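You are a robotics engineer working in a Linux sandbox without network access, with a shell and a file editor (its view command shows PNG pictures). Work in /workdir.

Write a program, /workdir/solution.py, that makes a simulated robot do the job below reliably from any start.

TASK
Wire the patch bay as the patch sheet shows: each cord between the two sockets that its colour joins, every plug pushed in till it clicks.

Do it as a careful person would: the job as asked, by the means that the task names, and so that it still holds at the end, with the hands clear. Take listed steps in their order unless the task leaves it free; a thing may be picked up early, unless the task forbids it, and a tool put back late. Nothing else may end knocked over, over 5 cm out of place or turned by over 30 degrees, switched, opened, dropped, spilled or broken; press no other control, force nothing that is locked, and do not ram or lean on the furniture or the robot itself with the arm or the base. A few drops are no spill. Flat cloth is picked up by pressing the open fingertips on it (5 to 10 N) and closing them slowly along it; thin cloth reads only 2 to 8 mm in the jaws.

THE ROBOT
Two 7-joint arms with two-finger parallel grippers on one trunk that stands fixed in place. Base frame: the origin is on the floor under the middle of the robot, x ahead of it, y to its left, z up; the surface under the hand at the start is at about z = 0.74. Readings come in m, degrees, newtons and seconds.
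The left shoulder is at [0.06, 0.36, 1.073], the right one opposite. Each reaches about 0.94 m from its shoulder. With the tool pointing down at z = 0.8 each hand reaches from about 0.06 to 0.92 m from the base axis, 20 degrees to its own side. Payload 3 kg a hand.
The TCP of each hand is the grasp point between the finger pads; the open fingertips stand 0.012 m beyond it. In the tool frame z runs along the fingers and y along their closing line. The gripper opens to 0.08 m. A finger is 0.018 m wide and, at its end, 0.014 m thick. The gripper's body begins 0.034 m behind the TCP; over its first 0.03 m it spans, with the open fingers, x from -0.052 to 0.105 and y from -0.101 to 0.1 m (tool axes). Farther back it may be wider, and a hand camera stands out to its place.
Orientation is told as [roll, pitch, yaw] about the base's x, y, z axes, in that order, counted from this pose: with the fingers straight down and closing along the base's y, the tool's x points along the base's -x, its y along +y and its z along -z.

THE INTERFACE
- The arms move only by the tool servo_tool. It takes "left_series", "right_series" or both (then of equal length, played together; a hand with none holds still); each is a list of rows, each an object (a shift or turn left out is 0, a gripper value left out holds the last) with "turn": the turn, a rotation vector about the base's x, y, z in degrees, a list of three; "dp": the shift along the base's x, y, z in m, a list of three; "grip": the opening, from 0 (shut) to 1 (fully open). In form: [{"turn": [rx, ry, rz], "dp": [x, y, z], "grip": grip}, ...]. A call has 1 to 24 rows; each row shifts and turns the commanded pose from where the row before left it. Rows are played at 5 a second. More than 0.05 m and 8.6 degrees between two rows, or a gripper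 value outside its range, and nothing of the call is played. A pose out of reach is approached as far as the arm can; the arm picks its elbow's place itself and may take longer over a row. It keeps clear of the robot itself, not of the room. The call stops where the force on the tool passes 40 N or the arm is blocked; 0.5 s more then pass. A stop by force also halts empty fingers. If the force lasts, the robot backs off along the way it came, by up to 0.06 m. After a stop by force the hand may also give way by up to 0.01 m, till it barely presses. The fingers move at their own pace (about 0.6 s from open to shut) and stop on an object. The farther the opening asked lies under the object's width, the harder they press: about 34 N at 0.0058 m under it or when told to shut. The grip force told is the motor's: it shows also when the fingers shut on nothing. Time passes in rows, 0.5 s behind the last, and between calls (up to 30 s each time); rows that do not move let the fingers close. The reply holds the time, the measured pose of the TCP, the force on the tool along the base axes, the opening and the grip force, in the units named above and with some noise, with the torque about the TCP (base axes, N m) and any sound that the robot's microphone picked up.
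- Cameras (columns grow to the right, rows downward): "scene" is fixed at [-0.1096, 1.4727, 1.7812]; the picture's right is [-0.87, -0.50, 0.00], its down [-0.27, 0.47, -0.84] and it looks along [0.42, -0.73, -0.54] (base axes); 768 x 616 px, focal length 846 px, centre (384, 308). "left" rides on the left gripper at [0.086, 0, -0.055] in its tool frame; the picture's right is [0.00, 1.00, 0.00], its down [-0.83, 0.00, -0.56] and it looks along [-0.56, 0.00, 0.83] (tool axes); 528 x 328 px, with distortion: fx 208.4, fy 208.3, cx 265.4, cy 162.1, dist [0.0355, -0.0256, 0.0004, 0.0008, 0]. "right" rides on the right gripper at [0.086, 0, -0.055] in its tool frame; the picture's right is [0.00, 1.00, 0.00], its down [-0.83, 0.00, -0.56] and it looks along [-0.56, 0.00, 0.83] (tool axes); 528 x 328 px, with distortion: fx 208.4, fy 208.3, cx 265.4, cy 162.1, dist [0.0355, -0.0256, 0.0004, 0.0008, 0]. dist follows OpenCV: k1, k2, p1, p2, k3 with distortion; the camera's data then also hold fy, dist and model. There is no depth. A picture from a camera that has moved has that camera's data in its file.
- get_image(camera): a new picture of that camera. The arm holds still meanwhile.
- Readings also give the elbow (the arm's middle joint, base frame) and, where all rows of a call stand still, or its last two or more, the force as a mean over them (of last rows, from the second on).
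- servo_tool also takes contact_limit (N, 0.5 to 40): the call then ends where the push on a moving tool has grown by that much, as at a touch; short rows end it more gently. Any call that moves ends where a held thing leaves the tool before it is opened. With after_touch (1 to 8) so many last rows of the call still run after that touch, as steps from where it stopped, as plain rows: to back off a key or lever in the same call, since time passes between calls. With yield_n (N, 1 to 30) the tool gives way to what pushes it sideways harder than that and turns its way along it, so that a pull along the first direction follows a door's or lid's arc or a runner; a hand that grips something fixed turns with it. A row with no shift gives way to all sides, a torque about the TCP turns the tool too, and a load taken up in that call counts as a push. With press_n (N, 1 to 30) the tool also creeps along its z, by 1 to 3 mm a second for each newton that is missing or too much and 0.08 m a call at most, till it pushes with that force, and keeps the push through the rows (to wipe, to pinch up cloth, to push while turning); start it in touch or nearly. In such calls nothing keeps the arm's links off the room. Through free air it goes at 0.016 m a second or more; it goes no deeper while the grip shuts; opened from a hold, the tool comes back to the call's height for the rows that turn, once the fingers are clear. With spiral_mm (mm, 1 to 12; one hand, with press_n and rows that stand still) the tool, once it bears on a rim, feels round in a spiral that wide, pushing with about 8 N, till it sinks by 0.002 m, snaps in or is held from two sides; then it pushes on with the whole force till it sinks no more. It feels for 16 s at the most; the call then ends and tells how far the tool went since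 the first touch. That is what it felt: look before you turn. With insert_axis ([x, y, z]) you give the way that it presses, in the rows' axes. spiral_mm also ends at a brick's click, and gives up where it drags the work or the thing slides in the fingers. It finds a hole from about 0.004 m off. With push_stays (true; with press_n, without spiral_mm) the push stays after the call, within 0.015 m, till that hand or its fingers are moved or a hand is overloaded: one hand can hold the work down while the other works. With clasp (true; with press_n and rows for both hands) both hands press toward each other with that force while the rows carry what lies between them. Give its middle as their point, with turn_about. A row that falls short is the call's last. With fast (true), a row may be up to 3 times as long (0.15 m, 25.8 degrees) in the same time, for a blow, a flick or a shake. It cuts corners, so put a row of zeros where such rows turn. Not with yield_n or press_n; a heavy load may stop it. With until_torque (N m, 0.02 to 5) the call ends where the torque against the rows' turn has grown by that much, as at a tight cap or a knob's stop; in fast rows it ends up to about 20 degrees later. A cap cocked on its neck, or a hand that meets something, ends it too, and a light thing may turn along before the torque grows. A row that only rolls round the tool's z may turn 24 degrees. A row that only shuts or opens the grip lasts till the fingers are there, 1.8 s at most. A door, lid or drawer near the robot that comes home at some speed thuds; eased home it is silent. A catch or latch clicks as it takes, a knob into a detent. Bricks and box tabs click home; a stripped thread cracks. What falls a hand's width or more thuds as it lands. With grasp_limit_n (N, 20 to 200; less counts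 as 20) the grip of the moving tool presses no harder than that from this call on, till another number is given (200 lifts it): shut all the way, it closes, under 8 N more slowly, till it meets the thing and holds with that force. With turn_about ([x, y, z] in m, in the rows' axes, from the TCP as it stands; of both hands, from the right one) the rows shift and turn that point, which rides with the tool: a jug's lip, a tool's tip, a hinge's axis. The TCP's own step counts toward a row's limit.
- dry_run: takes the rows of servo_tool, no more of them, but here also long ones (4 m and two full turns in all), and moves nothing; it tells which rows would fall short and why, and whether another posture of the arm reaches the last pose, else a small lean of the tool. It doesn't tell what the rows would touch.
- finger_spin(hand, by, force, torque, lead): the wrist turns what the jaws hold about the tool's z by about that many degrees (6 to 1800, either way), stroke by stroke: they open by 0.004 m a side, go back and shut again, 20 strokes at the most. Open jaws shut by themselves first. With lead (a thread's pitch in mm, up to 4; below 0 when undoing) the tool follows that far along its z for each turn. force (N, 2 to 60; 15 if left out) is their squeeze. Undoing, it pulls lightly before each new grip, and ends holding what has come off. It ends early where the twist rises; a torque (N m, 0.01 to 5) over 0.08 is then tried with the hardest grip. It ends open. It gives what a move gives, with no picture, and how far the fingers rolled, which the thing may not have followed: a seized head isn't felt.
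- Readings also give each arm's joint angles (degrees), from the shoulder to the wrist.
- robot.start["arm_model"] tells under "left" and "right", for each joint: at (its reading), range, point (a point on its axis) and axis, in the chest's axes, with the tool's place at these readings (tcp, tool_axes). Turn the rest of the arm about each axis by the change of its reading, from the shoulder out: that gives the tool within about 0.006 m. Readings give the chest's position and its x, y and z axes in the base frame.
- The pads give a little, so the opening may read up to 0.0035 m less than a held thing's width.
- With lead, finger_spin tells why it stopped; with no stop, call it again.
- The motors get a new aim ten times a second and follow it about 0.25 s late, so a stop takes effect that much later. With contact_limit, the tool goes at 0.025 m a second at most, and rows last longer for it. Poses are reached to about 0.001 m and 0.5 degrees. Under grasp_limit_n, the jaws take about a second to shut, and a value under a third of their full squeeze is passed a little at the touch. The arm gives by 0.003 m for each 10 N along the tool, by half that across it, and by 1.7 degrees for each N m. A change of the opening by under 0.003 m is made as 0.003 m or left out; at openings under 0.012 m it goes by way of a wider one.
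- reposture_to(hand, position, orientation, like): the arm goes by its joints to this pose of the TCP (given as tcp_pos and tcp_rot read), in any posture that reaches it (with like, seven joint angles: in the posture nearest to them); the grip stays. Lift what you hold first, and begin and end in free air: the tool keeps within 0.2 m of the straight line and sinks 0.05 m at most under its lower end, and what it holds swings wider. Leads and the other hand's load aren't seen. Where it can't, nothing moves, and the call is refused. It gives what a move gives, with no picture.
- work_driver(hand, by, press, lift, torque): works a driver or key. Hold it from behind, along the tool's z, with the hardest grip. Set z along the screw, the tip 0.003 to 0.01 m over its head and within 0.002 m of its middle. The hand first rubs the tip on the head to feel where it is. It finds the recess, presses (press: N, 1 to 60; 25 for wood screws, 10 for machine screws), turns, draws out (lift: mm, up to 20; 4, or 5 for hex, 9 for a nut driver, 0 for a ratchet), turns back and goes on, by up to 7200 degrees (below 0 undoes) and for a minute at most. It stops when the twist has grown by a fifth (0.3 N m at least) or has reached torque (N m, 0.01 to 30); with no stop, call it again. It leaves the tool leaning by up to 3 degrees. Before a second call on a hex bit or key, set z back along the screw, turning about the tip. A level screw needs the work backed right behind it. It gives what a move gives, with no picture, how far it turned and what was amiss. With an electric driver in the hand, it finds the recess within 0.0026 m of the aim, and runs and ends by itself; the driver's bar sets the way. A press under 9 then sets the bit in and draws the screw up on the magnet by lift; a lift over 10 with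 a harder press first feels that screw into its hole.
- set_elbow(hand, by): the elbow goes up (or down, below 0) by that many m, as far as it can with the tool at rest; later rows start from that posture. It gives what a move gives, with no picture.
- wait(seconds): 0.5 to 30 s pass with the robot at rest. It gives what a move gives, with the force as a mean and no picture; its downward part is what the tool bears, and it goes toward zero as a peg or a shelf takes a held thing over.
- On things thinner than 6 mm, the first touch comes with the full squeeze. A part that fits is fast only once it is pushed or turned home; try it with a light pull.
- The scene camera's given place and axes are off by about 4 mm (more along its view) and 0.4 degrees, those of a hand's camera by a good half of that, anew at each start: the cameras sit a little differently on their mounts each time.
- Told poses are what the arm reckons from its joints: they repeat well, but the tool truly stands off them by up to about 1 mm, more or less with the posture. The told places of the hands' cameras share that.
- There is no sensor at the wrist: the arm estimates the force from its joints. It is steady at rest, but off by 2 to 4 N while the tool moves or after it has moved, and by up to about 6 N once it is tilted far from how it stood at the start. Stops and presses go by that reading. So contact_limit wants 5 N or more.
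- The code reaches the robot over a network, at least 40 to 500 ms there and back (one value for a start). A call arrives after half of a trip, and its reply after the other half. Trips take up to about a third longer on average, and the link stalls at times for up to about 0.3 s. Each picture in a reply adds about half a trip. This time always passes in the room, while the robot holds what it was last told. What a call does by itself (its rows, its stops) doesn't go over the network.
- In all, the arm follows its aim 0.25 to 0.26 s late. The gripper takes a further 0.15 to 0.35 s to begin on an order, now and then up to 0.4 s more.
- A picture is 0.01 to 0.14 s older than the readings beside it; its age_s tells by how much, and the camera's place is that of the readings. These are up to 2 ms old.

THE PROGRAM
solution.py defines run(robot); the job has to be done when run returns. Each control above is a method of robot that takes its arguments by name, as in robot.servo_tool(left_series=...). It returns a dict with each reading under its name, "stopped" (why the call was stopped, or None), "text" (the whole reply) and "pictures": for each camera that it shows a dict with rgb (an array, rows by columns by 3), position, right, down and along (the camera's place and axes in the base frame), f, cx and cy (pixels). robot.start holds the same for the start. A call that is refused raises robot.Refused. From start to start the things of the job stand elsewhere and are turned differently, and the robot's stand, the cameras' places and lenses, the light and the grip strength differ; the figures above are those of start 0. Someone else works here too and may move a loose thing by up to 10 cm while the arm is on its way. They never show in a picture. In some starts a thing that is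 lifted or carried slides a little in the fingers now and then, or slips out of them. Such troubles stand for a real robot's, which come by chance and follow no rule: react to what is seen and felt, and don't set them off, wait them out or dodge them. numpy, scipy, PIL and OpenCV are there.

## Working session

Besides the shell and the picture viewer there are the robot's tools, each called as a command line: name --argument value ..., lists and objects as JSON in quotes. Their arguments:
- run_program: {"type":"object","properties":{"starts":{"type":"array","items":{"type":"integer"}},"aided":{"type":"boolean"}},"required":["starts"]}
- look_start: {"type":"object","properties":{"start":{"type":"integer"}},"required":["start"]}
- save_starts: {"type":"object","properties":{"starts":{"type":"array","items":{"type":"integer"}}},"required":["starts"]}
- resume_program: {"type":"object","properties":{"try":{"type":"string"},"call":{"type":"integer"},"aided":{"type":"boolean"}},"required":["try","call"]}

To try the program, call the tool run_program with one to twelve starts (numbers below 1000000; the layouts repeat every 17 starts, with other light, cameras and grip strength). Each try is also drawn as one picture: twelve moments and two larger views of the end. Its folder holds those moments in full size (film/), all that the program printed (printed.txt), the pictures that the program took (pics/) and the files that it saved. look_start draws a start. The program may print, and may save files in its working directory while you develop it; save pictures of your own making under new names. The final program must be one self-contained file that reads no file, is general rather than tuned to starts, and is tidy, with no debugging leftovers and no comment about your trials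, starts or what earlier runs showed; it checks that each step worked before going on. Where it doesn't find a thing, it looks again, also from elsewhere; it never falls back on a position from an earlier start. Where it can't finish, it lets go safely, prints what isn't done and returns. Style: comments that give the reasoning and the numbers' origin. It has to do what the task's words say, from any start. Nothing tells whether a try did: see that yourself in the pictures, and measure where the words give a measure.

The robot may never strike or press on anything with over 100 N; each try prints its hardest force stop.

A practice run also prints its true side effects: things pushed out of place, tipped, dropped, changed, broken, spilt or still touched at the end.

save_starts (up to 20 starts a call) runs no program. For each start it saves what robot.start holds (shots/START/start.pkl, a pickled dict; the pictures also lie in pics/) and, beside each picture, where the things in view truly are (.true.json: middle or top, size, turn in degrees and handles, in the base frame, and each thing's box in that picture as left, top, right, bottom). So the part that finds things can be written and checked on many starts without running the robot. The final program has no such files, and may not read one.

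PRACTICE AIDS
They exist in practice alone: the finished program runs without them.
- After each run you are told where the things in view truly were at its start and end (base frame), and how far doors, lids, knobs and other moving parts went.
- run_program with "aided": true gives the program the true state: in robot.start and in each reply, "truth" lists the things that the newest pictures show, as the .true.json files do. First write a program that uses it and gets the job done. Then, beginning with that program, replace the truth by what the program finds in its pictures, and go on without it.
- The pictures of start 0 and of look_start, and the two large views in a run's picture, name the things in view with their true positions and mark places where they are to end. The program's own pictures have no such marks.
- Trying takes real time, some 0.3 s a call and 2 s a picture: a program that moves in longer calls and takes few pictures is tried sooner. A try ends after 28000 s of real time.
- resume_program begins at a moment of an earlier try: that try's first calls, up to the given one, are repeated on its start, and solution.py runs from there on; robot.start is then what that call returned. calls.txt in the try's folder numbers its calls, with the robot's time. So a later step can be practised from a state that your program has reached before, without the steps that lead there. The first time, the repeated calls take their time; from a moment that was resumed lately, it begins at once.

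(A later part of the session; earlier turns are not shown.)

View /workdir/v/scene0.png

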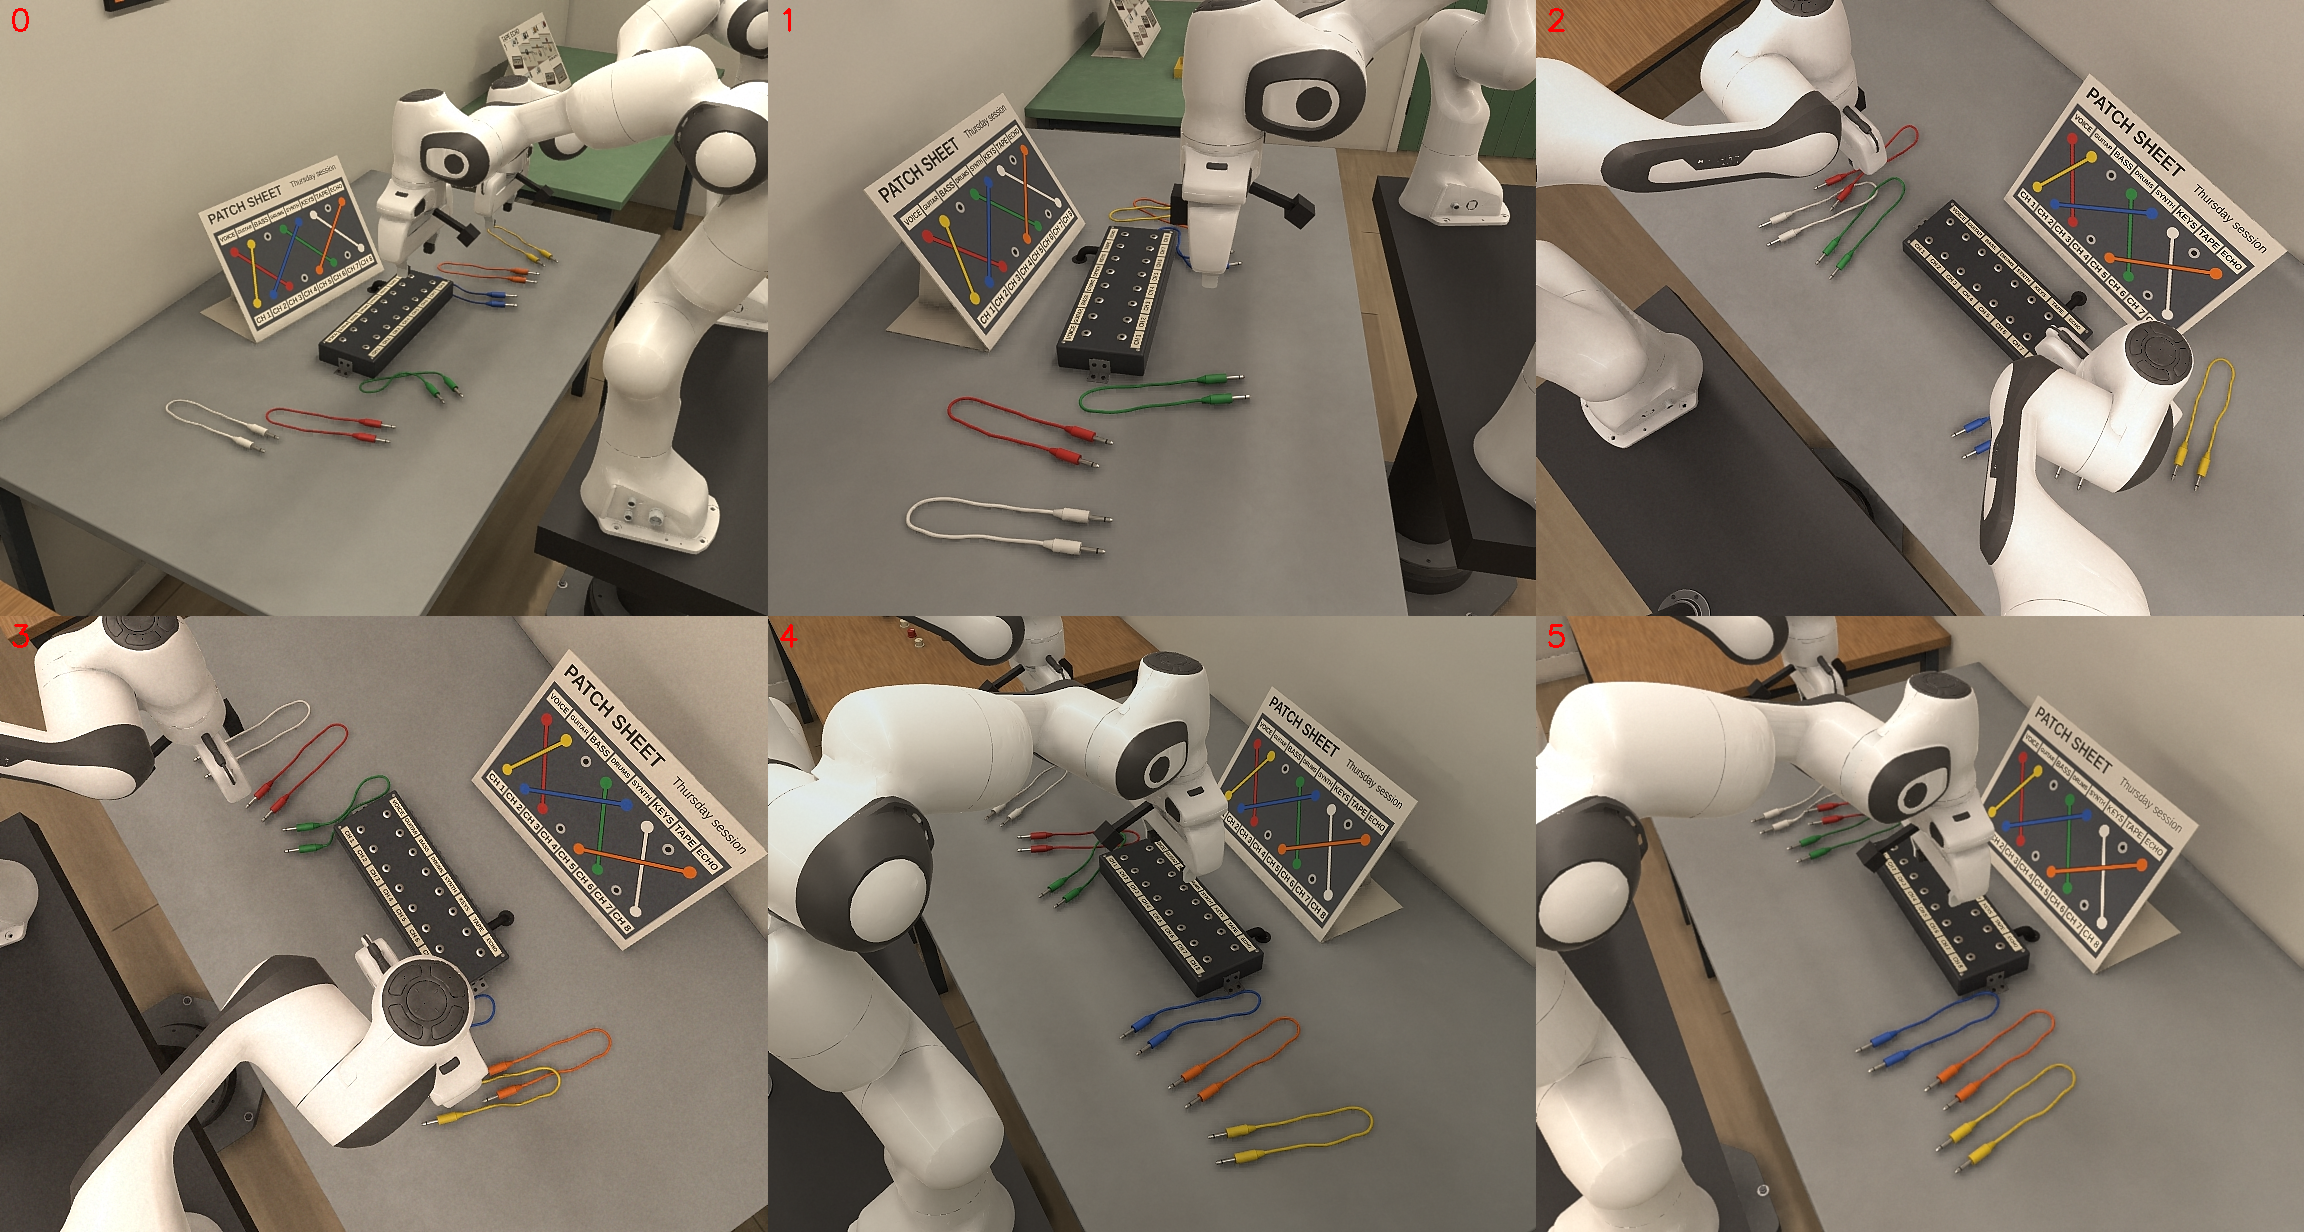

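View /workdir/v/scene1.png

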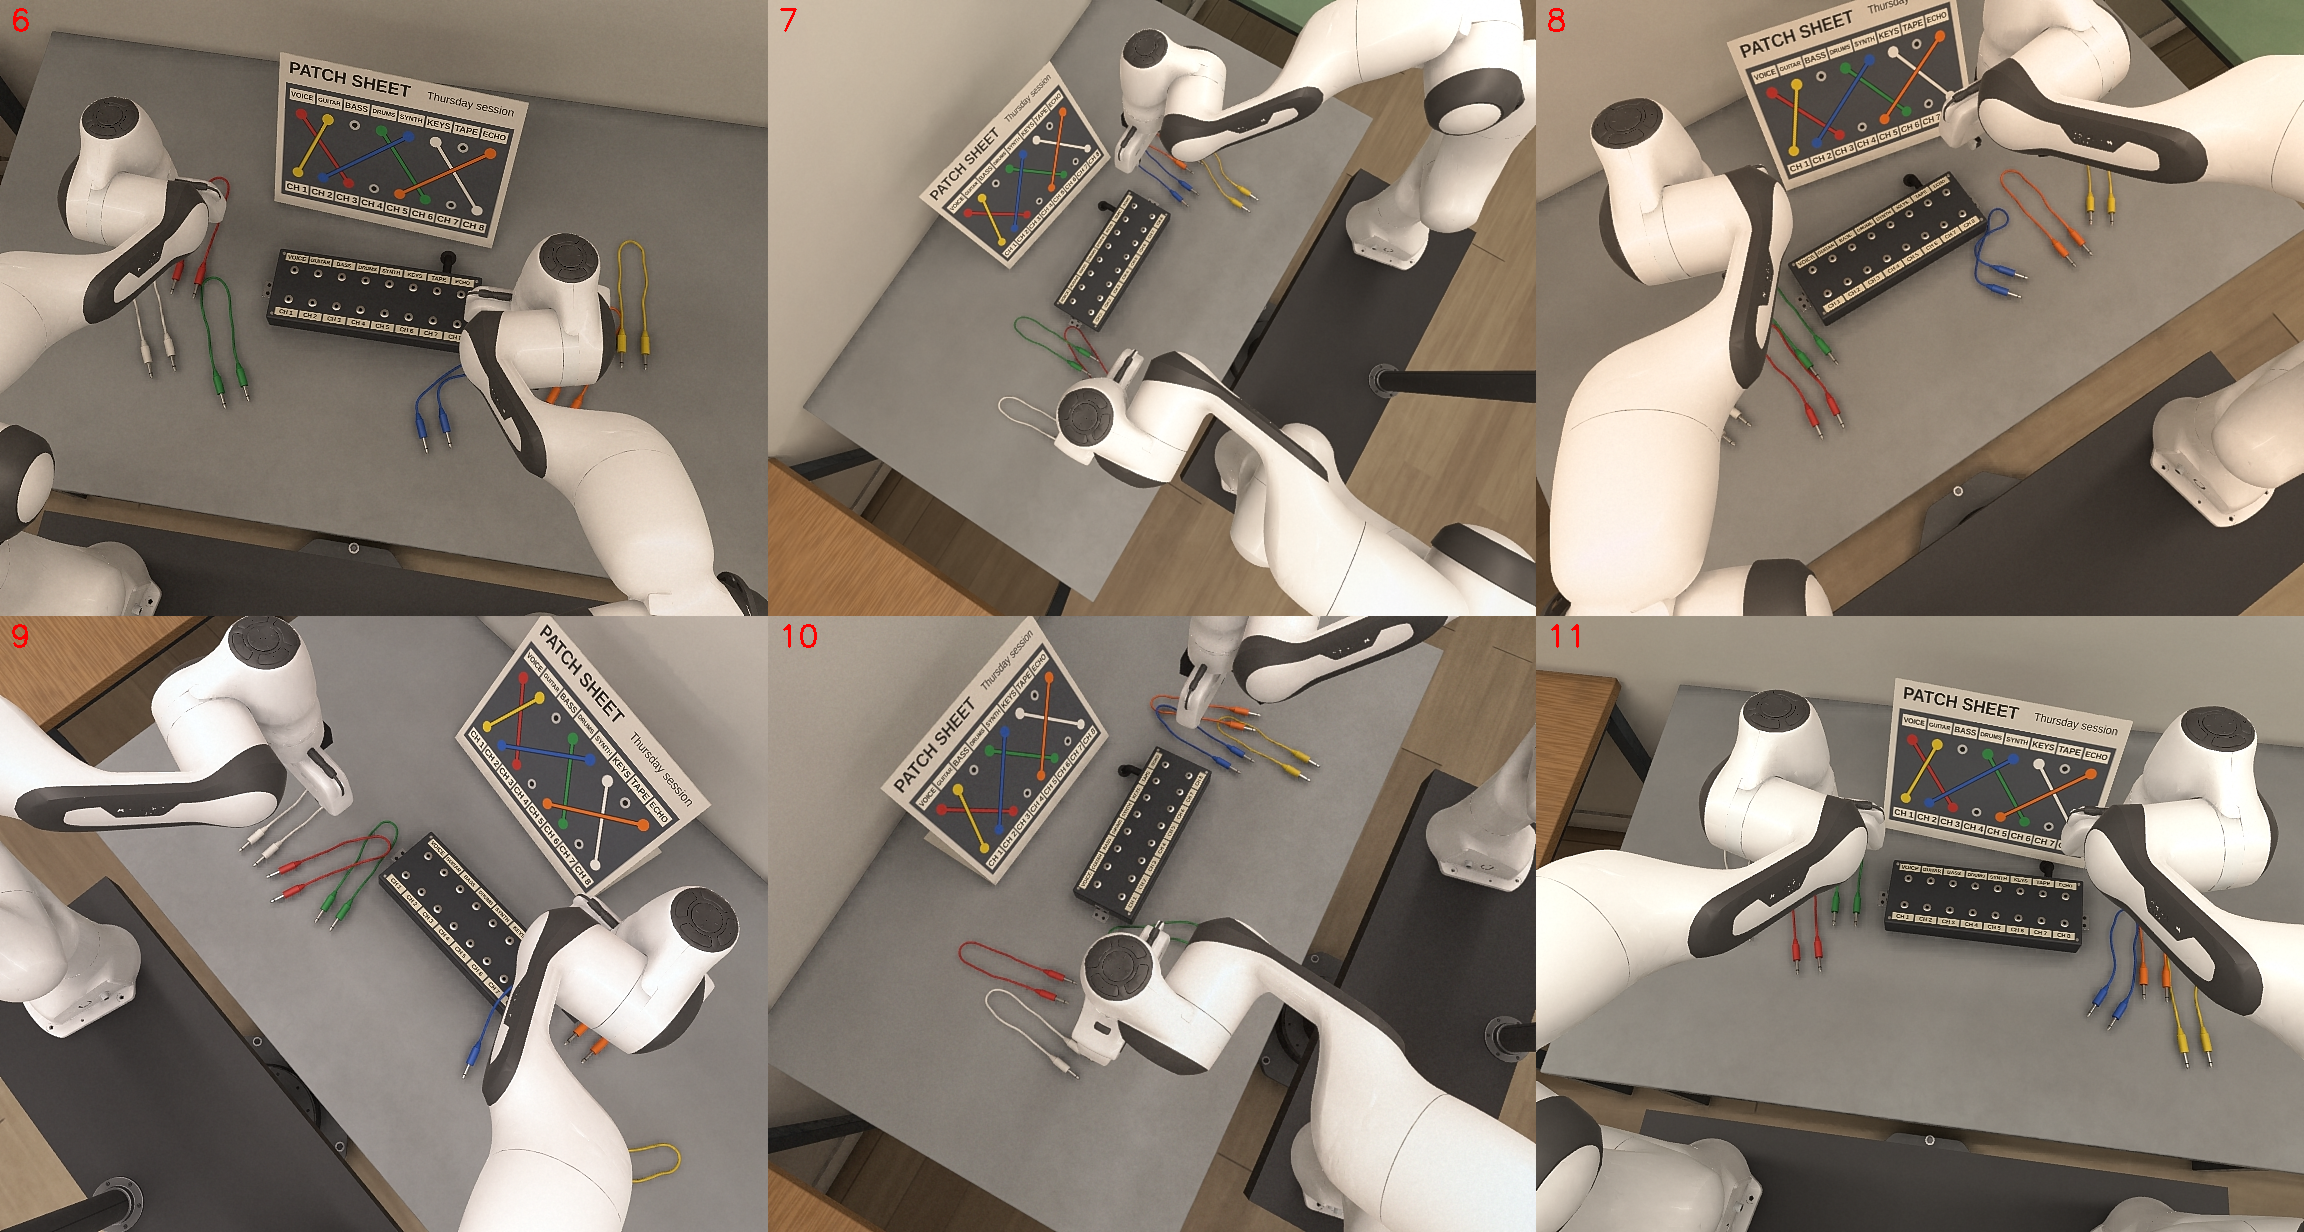

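View /workdir/v/scene2.png

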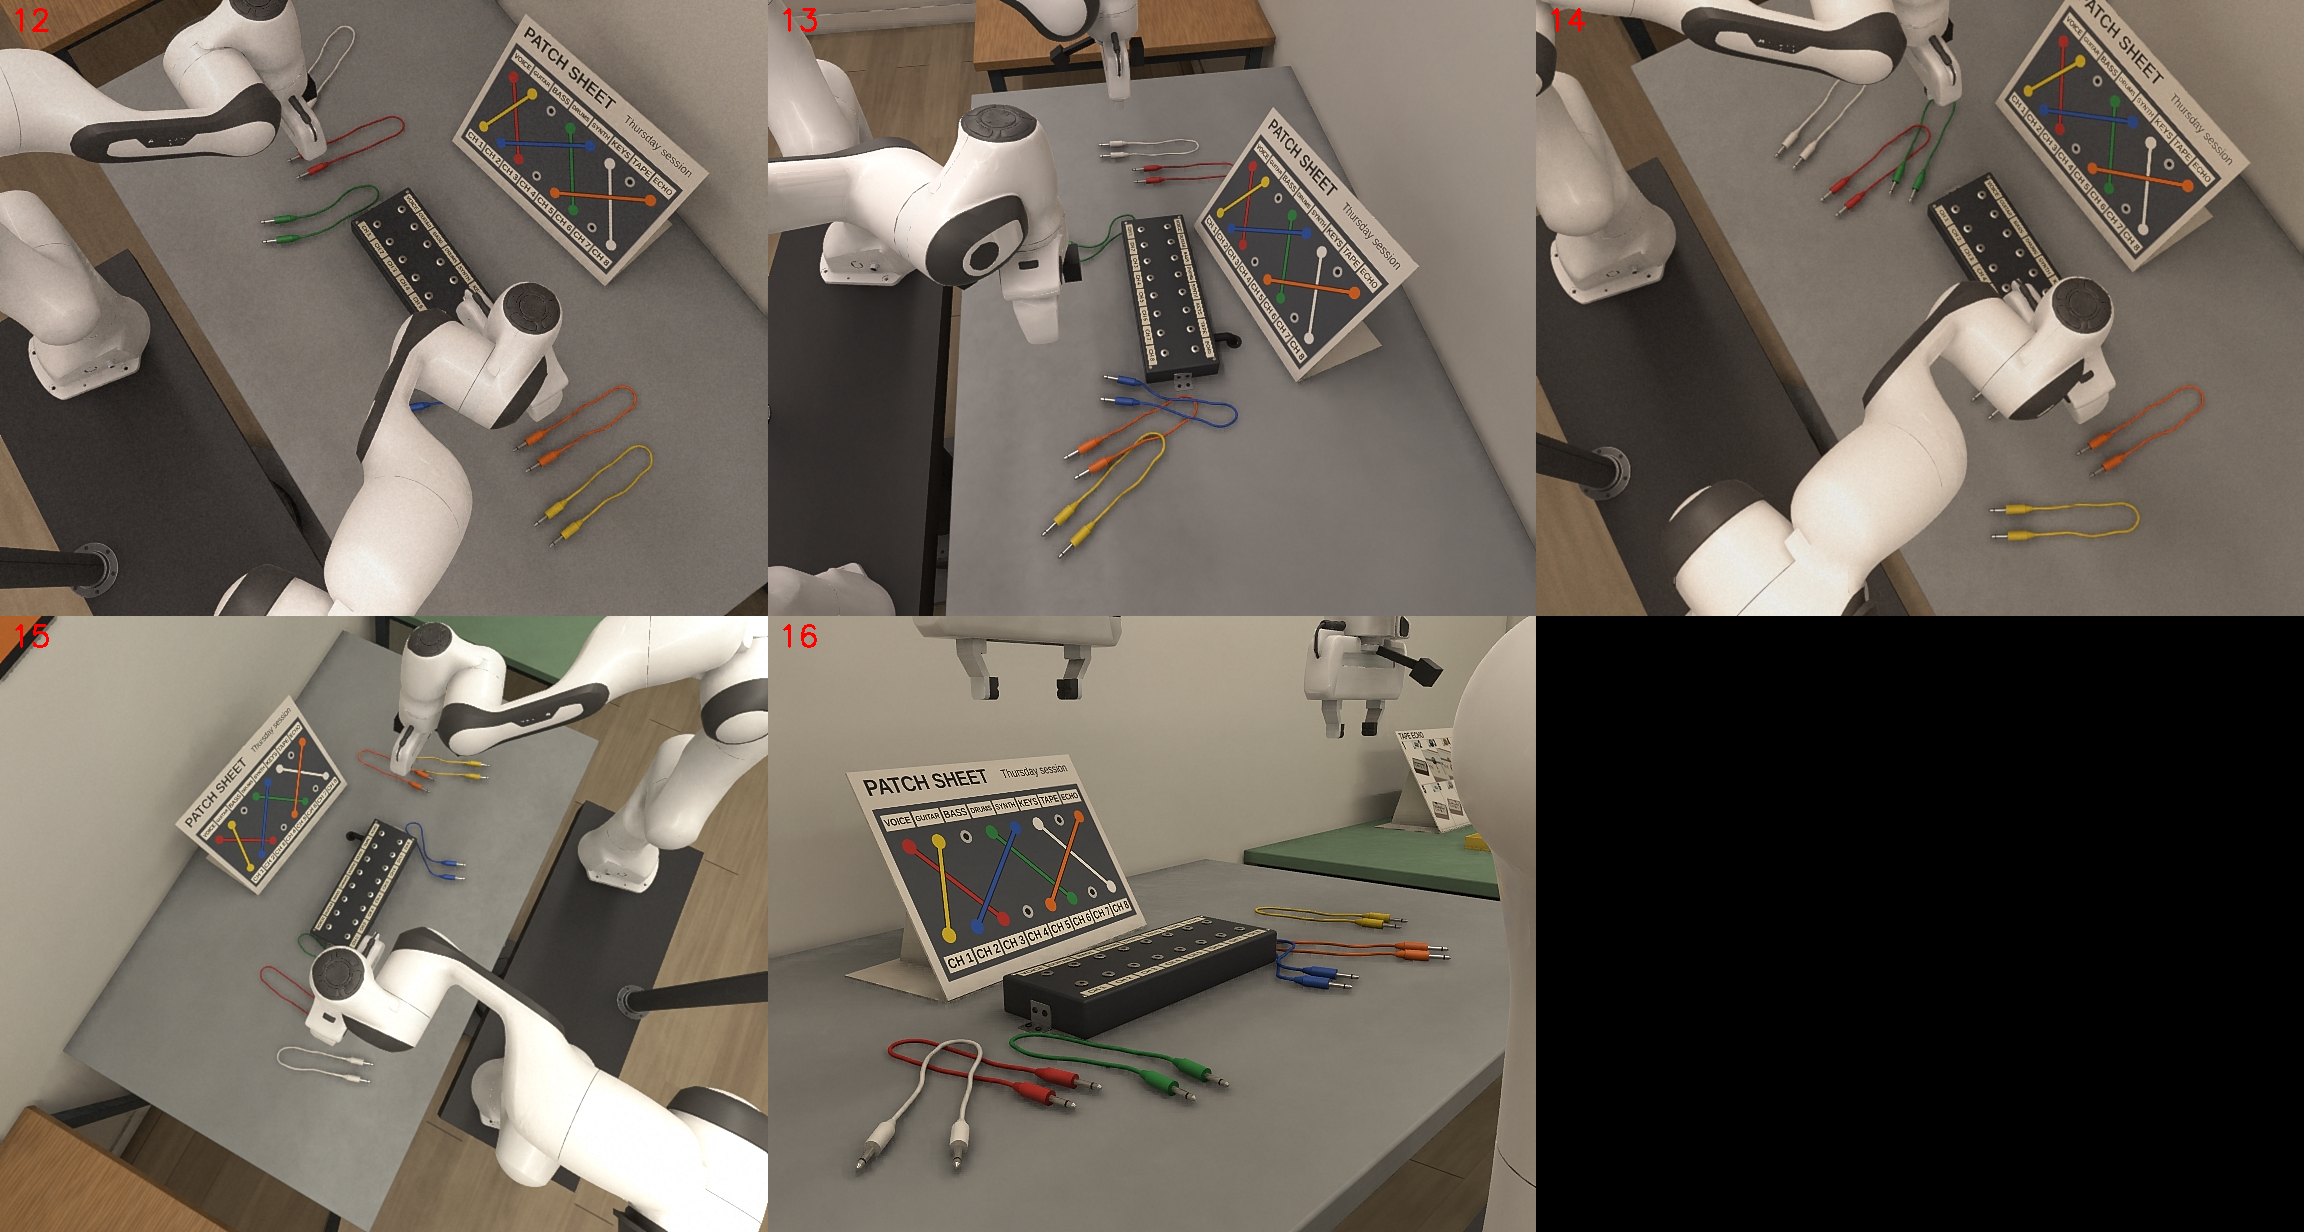

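```bash
cd /workdir; python3 -c "
import cv2,numpy as np
a=cv2.imread('shots/16/pics/000_scene.png')
b=cv2.imread('shots/13/pics/000_scene.png')
c=cv2.imread('shots/1/pics/000_scene.png')
def z(im,x,y,w,h,k): return cv2.resize(im[y:y+h,x:x+w],None,fx=k,fy=k,interpolation=cv2.INTER_CUBIC)
r1=np.hstack([z(a,510,0,180,130,4),z(b,260,0,140,130,4),z(a,170,0,170,130,4)[:,:520]])
r2=np.hstack([z(a,70,400,400,170,3),z(c,380,140,200,170,3)])
cv2.imwrite('v/a.png',np.vstack([r1,r2]))
"
```

```text
(no output)
```

View /workdir/v/a.png

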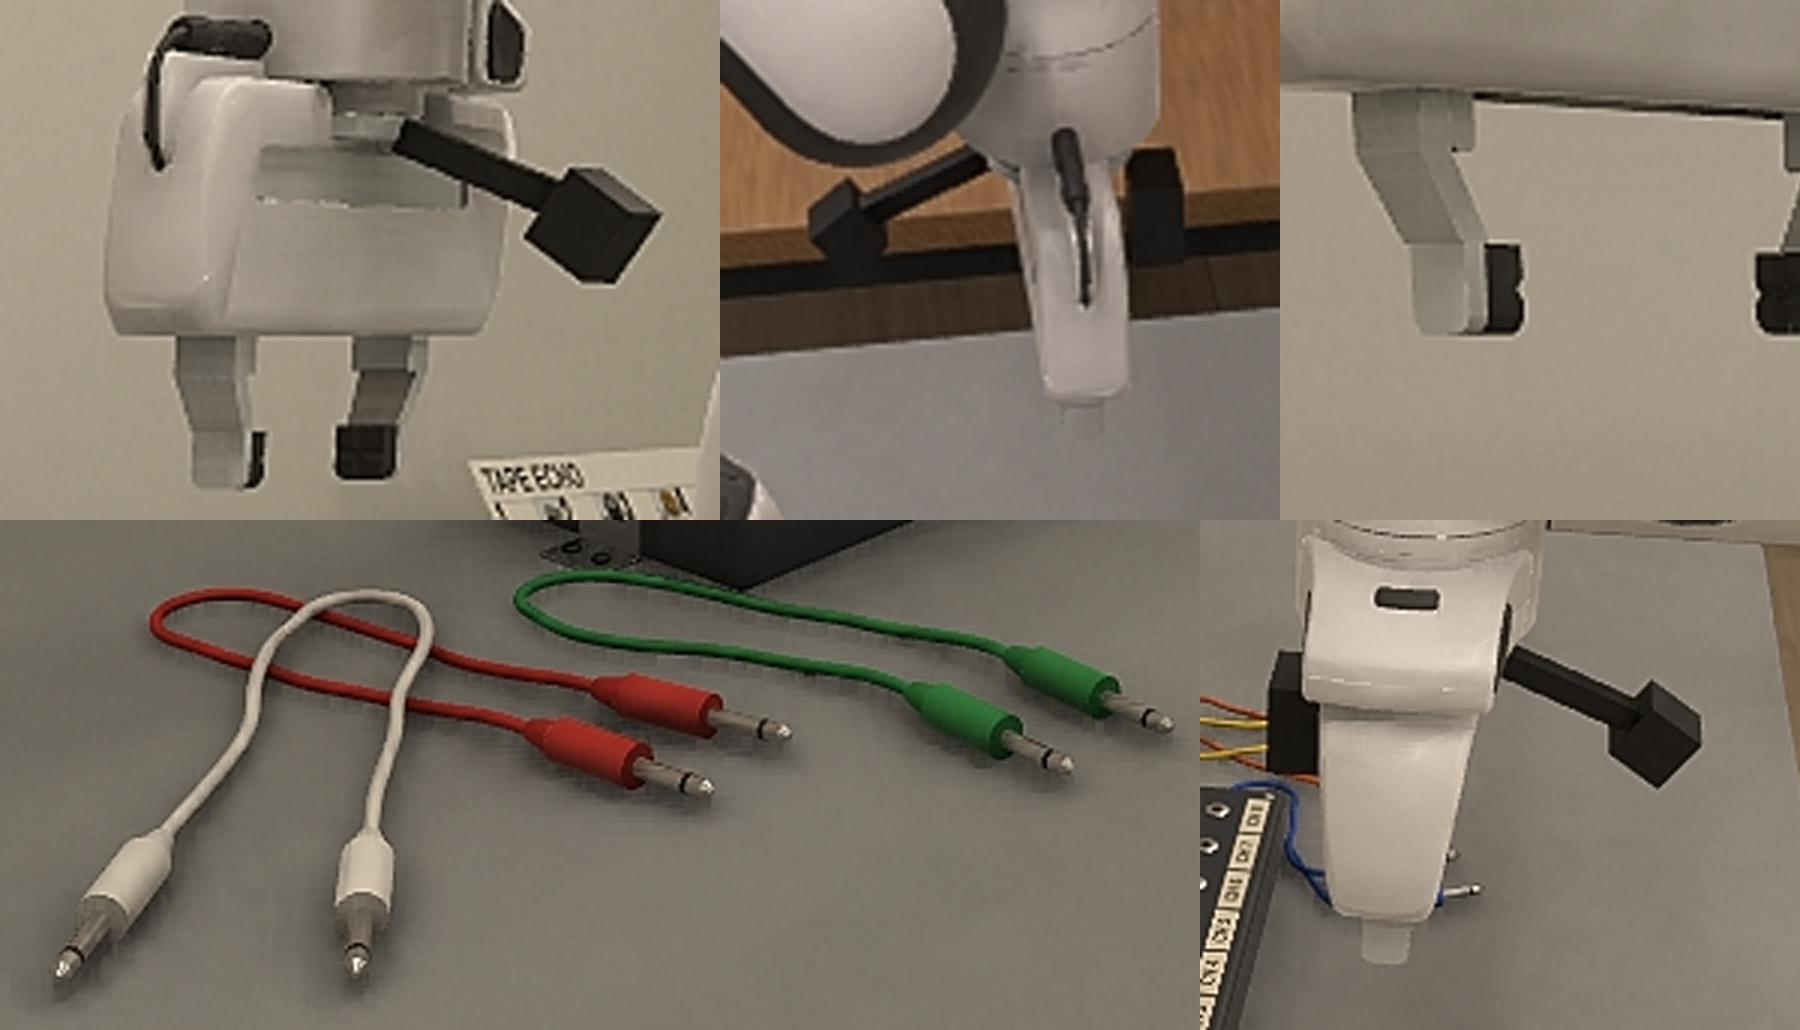

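```bash
mkdir -p /workdir/dev; cd /workdir; cat > dev/lib0.py <<'EOF'
import time, pickle
import numpy as np, cv2
from scipy.spatial.transform import Rotation as Rot
R0=np.diag([-1.,1.,-1.])
def rot(axis,deg):
    a=np.asarray({'x':[1,0,0],'y':[0,1,0],'z':[0,0,1]}[axis] if isinstance(axis,str) else axis,float)
    return Rot.from_rotvec(a/np.linalg.norm(a)*np.radians(deg)).as_matrix()
def tool(yaw,pitch,roll=0): return rot('z',yaw)@rot('y',pitch)@rot('x',roll)@R0
class B:
    def __init__(s,robot):
        s.r=robot; s.last=robot.start; s.n=0; s.shots=[]
    def pose(s,h):
        return np.array(s.last[h+'_tcp_pos']),Rot.from_euler('xyz',s.last[h+'_tcp_rot'],degrees=True).as_matrix()@R0
    def call(s,name,**k):
        t=time.time(); r=getattr(s.r,name)(**k); 
        if 'left_tcp_pos' in r: s.last=r
        s.dt=time.time()-t
        return r
    def show(s,h,tag=''):
        r=s.last
        extra=[l for l in r['text'].split('\n') if not l.startswith(('left_','right_','chest','time'))]
        print(tag,'t',r['time'],'real %.1f'%s.dt,r[h+'_tcp_pos'],r[h+'_tcp_rot'],'F',r[h+'_wrist_force'],'w',r[h+'_gripper_width'],r[h+'_finger_force'],'q',r[h+'_joint angles'],r['stopped'],extra,flush=True)
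    def rows(s,h,p,R,step=0.04,ang=8,grip=None,n=None):
        p0,Rc=s.pose(h)
        if R is None: R=Rc
        d=np.asarray(p)-p0; w=Rot.from_matrix(R@Rc.T).as_rotvec(degrees=True)
        n=n or max(1,int(np.ceil(max(np.linalg.norm(d)/step,np.linalg.norm(w)/ang))))
        row={'dp':(d/n).tolist(),'turn':(w/n).tolist()}
        if grip is not None: row['grip']=grip
        return [dict(row) for _ in range(n)]
    def move(s,h,p,R=None,step=0.04,ang=8,grip=None,tag='',**k):
        rows=s.rows(h,p,R,step,ang,grip)
        for i in range(0,len(rows),24):
            r=s.call('servo_tool',**{h+'_series':rows[i:i+24]},**k)
            s.show(h,tag)
            if r['stopped']: break
        return r
    def grip(s,h,g,**k):
        r=s.call('servo_tool',**{h+'_series':[{'grip':g}]},**k); s.show(h,'grip'); return r
    def pic(s,c,tag=''):
        t=time.time(); r=s.r.get_image(camera=c)
        print('pic',len(s.shots),c,tag,'real %.1f'%(time.time()-t))
        p=dict(r['pictures'][c]); p['cam']=c; p['tag']=tag
        p['read']={k:v for k,v in r.items() if k not in('pictures',)}
        s.shots.append(p); pickle.dump(p,open('shot%03d.pkl'%(len(s.shots)-1),'wb'))
        return p
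EOF
cat > dev/e1.py <<'EOF'
def run(robot):
    b=B(robot)
    r=b.move('left',[0.55,0.30,0.95],tool(0,-20)); print(r.keys(), r['text'], r['pictures'].keys())
    b.pic('left','survey')
    b.move('right',[0.62,0.0,0.90],tool(0,30)); b.pic('right','bay')
    b.move('right',[0.62,0.0,0.95],tool(0,-20)); b.pic('right','sheet')
    b.move('right',[0.50,-0.25,0.95],tool(0,0))
    # green plug (0.443,0.18) axis yaw -6
    ax=np.array([np.cos(np.radians(-6)),np.sin(np.radians(-6)),0])
    g=np.array([0.443,0.18,0.747])+0.0085*ax
    R=tool(-6,40)
    b.move('left',g+[0,0,0.10],R,grip=0.4); b.pic('left','pre'); b.pic('scene')
    b.move('left',g+[0,0,0.03],R); b.pic('left','pre2')
    b.move('left',g+[0,0,0.008],R,step=0.005,contact_limit=8); b.pic('scene')
    b.move('left',g+[0,0,-0.005],R,step=0.002,contact_limit=6); b.pic('scene')
    p,_=b.pose('left')
    b.move('left',p+[0,0,0.001],R)
    b.grip('left',0); b.pic('left','held')
    b.move('left',g+[0,0,0.10],R); b.pic('left','held'); b.pic('scene')
    b.move('left',g+[0,0,0.15],tool(0,-50)); b.pic('left','held'); b.pic('scene')
    b.move('left',g+[0,0,0.30],tool(0,-50)); b.pic('scene')
    b.move('left',g+[0,0,0.42],tool(0,-50)); b.pic('scene')
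    r=b.call('wait',seconds=3); b.show('left'); b.pic('scene')
EOF
cat dev/lib0.py dev/e1.py > solution.py
```

```text
(no output)
```

run_program --starts '[16]' --aided true

```text
start 16: the program ran to its end; ended at 35 s after 31 calls; force stops 0; side effects: pb green a is still touched; picture: runs/002_start16/film.png
truly, at the start (base frame, m): green patch cord middle [0.57, 0.21, 0.743]; green cord plug middle [0.443, 0.18, 0.747], turned 84.0 degrees; green cord plug middle [0.449, 0.222, 0.747], turned -98.0 degrees; red patch cord middle [0.648, 0.309, 0.743]; red cord plug middle [0.528, 0.272, 0.747], turned 102.0 degrees; red cord plug middle [0.52, 0.309, 0.747], turned 96.0 degrees; white patch cord middle [0.62, 0.34, 0.746]; white cord plug middle [0.509, 0.41, 0.747], turned 49.0 degrees; white cord plug middle [0.559, 0.453, 0.747], turned 37.0 degrees; blue patch cord middle [0.587, -0.188, 0.745]; blue cord plug middle [0.499, -0.166, 0.747], turned -74.0 degrees; blue cord plug middle [0.488, -0.125, 0.747], turned 106.0 degrees; orange patch cord middle [0.564, -0.281, 0.743]; orange cord plug middle [0.46, -0.355, 0.747], turned -64.0 degrees; orange cord plug middle [0.442, -0.317, 0.747], turned 116.0 degrees; yellow patch cord middle [0.694, -0.429, 0.743]
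truly, at the end (base frame, m): green patch cord middle [0.493, 0.216, 1.068]; green cord plug middle [0.46, 0.18, 1.158], turned -8.0 degrees; green cord plug middle [0.485, 0.216, 0.857], turned -57.0 degrees; red patch cord middle [0.648, 0.309, 0.743]; red cord plug middle [0.528, 0.272, 0.747], turned 102.0 degrees; red cord plug middle [0.52, 0.309, 0.747], turned 96.0 degrees; white patch cord middle [0.62, 0.34, 0.746]; white cord plug middle [0.509, 0.41, 0.747], turned 49.0 degrees; white cord plug middle [0.559, 0.453, 0.747], turned 37.0 degrees; blue patch cord middle [0.587, -0.188, 0.745]; blue cord plug middle [0.499, -0.166, 0.747], turned -74.0 degrees; blue cord plug middle [0.488, -0.125, 0.747], turned 106.0 degrees; orange patch cord middle [0.564, -0.281, 0.743]; orange cord plug middle [0.46, -0.355, 0.747], turned -64.0 degrees; orange cord plug middle [0.442, -0.317, 0.747], turned 116.0 degrees; yellow patch cord middle [0.694, -0.429, 0.743]
ed pose now lies on the row's line, as far along as the tool got ["left joints allow a turn about the tool's z of: [260.0, -140.0]", "stopped in row 5 (left hand): the force on the tool changed by as much as was asked; the commanded pose now lies on the row's line, as far along as the tool got"]
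pic 6 scene  real 1.4
 t 16.7 real 1.3 [0.4514, 0.1782, 0.7552] [0.2, 40.0, -5.6] F [0.6, 1.2, 0.4] w 0.0317 0.0 q [11.3, 36.3, 9.7, 118.9, 4.4, 64.1, 12.1] stopped in row 3 (left hand): the force on the tool changed by as much as was asked; the commanded pose now lies on the row's line, as far along as the tool got ["left joints allow a turn about the tool's z of: [260.0, -140.0]", "stopped in row 3 (left hand): the force on the tool changed by as much as was asked; the commanded pose now lies on the row's line, as far along as the tool got"]
pic 7 scene  real 1.3
 t 17.9 real 1.0 [0.4514, 0.1781, 0.7563] [0.2, 39.9, -6.2] F [0.0, 1.5, -0.1] w 0.0317 0.1 q [11.4, 36.1, 9.8, 118.9, 4.1, 64.3, 12.0] None ["left joints allow a turn about the tool's z of: [260.0, -140.0]"]
grip t 19.2 real 1.7 [0.4513, 0.1782, 0.7564] [-0.2, 39.6, -6.4] F [0.6, 1.2, -0.7] w 0.0129 35.6 q [11.2, 35.9, 9.8, 119.2, 4.3, 63.7, 11.6] None ["left joints allow a turn about the tool's z of: [260.0, -140.0]"]
pic 8 left held real 0.9
 t 20.8 real 2.4 [0.4518, 0.1792, 0.8468] [0.0, 40.3, -6.3] F [2.3, 1.0, -2.6] w 0.0129 36.0 q [10.2, 24.4, 10.9, 121.0, 5.7, 74.1, 12.0] None ["left joints allow a turn about the tool's z of: [270.0, -110.0]"]
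pic 9 left held real 1.1
pic 10 scene  real 1.5
 t 26.4 real 8.9 [0.4523, 0.1796, 0.8972] [-0.1, -49.8, 0.0] F [-2.0, 0.2, -0.2] w 0.0129 36.1 q [133.1, 67.8, -73.6, 152.9, 137.7, 19.6, -53.6] None ["left joints allow a turn about the tool's z of: [40.0, -210.0]"]
pic 11 left held real 1.8
pic 12 scene  real 1.6
 t 28.7 real 3.9 [0.4512, 0.1784, 1.0471] [-0.5, -50.2, 0.6] F [-1.8, -1.0, 0.4] w 0.0127 36.3 q [154.9, 45.9, -106.6, 160.7, 82.8, 4.1, -25.3] None ["left joints allow a turn about the tool's z of: [310.0, -140.0]"]
pic 13 scene  real 1.4
 t 30.4 real 3.9 [0.4512, 0.1793, 1.1663] [0.6, -50.2, -0.7] F [-2.4, 0.5, -0.1] w 0.0129 36.0 q [154.7, 66.2, -124.7, 156.7, 58.6, 30.7, -12.0] None ["left joints allow a turn about the tool's z of: [210.0, -140.0]"]
pic 14 scene  real 1.9
 t 34.5 real 5.5 [0.4513, 0.1796, 1.1665] [0.6, -50.2, -0.7] F [-2.4, 0.2, -0.3] w 0.0129 36.1 q [154.7, 66.1, -124.7, 156.7, 58.6, 30.8, -12.1] None []
pic 15 scene  real 1.3
```

```bash
cd /workdir; ls runs/002_start16 runs/002_start16/*/ | head -120 | tr '\n' ' '; head -30 runs/002_start16/printed.txt | cut -c1-400; head -8 runs/002_start16/calls.txt | cut -c1-300
cat > dev/mont.py <<'EOF'
import sys,pickle,glob,cv2,numpy as np
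d=sys.argv[1]; idx=[int(x) for x in sys.argv[2].split(',')]; cols=int(sys.argv[3]); k=float(sys.argv[4]) if len(sys.argv)>4 else 1
ims=[]
for i in idx:
    p=pickle.load(open(glob.glob(f'{d}/**/shot{i:03d}.pkl',recursive=True)[0],'rb'))
    im=p['rgb'][:,:,::-1].copy()
    if len(sys.argv)>5 and p['cam']=='scene':
        x,y,w,h=map(int,sys.argv[5].split(',')); im=im[y:y+h,x:x+w]
    im=cv2.resize(im,None,fx=k,fy=k,interpolation=cv2.INTER_CUBIC)
    cv2.putText(im,f"{i} {p['cam']} {p['tag']}",(5,18),0,0.6,(0,255,255),2); ims.append(im)
H=max(i.shape[0] for i in ims); W=max(i.shape[1] for i in ims)
ims=[np.pad(i,((0,H-i.shape[0]),(0,W-i.shape[1]),(0,0))) for i in ims]
while len(ims)%cols: ims.append(np.zeros_like(ims[0]))
cv2.imwrite('/workdir/v/m.png',np.vstack([np.hstack(ims[i:i+cols]) for i in range(0,len(ims),cols)]))
EOF
python3 dev/mont.py runs/002_start16 0,1,2,3,5,8,9,11 3 1.2; cp v/m.png v/m1.png; python3 dev/mont.py runs/002_start16 7,10,12,13,14,15 3 0.85
```

```text
runs/002_start16: calls.txt film film.png pics printed.txt shot000.pkl shot001.pkl shot002.pkl shot003.pkl shot004.pkl shot005.pkl shot006.pkl shot007.pkl shot008.pkl shot009.pkl shot010.pkl shot011.pkl shot012.pkl shot013.pkl shot014.pkl shot015.pkl solution.py  runs/002_start16/film/: 00_0s.png 01_6s.png 02_11s.png 03_15s.png 04_17s.png 05_21s.png 06_26s.png 07_27s.png 08_29s.png 09_31s.png 10_35s.png 11_35s.png  runs/002_start16/pics/: 000_left.json 000_left.png 000_right.json 000_right.png 000_scene.json 000_scene.png 002_left.json 002_left.png 004_right.json 004_right.png 007_right.json 007_right.png 010_left.json 010_left.png 011_scene.json 011_scene.png 013_left.json 013_left.png 015_scene.json 015_scene.png 017_scene.json 017_scene.png 020_left.json 020_left.png 022_left.json 022_left.png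 023_scene.json 023_scene.png 026_left.json 026_left.png 027_scene.json 027_scene.png 029_scene.json 029_scene.png 031_scene.json 031_scene.png 033_scene.json 033_scene.png  t 1.4 real 1.1 [0.5493, 0.2998, 0.9501] [0.1, -20.0, 0.0] F [-0.1, -0.5, 1.8] w 0.08 0.0 q [2.7, -3.4, 3.7, 150.6, -8.9, 13.2, 14.8] None ["left joints allow a turn about the tool's z of: [220.0, -100.0]"]
dict_keys(['stopped', 'text', 'time', 'left_tcp_pos', 'left_tcp_rot', 'left_wrist_force', 'left_moment', 'left_gripper_width', 'left_finger_force', 'left_joint angles', 'left_elbow', 'right_tcp_pos', 'right_tcp_rot', 'right_wrist_force', 'right_moment', 'right_gripper_width', 'right_finger_force', 'right_joint angles', 'right_elbow', "left joints allow a turn about the tool's z of", 'chest positio
left_tcp_pos: [0.5493, 0.2998, 0.9501]
left_tcp_rot: [0.1, -20.0, 0.0]
left_wrist_force: [-0.1, -0.5, 1.8]
left_moment: [0.13, 0.08, 0.0]
left_gripper_width: 0.08
left_finger_force: 0.0
left_joint angles: [2.7, -3.4, 3.7, 150.6, -8.9, 13.2, 14.8]
left_elbow: [0.1232, 0.3523, 1.393]
right_tcp_pos: [0.5308, -0.2504, 1.053]
right_tcp_rot: [0.0, 0.0, 0.0]
right_wrist_force: [-0.4, -1.7, -0.6]
right_moment: [0.17, -0.04, 0.01]
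right_gripper_width: 0.08
right_finger_force: 0.1
right_joint angles: [7.5, -9.7, 5.4, 132.4, 1.1, 57.3, 12.3]
right_elbow: [0.0859, -0.349, 1.398]
left joints allow a turn about the tool's z of: [220.0, -100.0]
chest position: [-0.0003, -0.0002, 1.0731]
chest axes: [[1.0, 0.0, 0.0002], [0.0, 1.0, 0.0002], [-0.0002, -0.0002, 1.0]] dict_keys([])
pic 0 left survey real 1.0
 t 4.0 real 2.3 [0.6194, 0.0002, 0.9004] [-0.2, 29.9, -0.1] F [0.6, -0.8, 0.8] w 0.08 0.1 q [20.4, 50.6, 12.9, 66.2, 4.8, 90.1, 29.9] None ["right joints allow a turn about the tool's z of: [100.0, -260.0]"]
pic 1 right bay real 1.1
 t 6.3 real 2.7 [0.6208, -0.0, 0.9499] [0.3, -19.8, -0.1] F [-2.3, 1.6, -2.4] w 0.08 0.0 q [32.3, 21.9, 1.3, 112.5, -22.1, 30.7, 51.2] None ["right joints allow a turn about the tool's z of: [120.0, -280.0]"]
pic 2 right sheet real 1.5
 t 8.7 real 2.2 [0.4991, -0.2498, 0.9498] [-0.2, -0.3, 0.3] F [0.3, 0.1, -0.9] w 0.08 0.1 q [15.2, -5.4, -1.1, 145.0, -0.5, 40.2, 14.2] None ["right joints allow a turn about the tool's z of: [100.0, -220.0]"]
 t 11.0 real 1.8 [0.4514, 0.1789, 0.8477] [0.0, 39.7, -6.3] F [2.4, 1.0, -1.2] w 0.0317 0.1 q [10.2, 24.0, 10.9, 121.4, 5.6, 73.6, 12.0] None ["left joints allow a turn about the tool's z of: [270.0, -110.0]"]
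pic 3 left pre real 1.0
pic 4 scene  real 1.1
1 1.4 s servo_tool
2 1.6 s get_image
3 4.0 s servo_tool
4 4.1 s get_image
5 6.3 s servo_tool
6 6.5 s get_image
7 8.7 s servo_tool
8 11.0 s servo_tool
```

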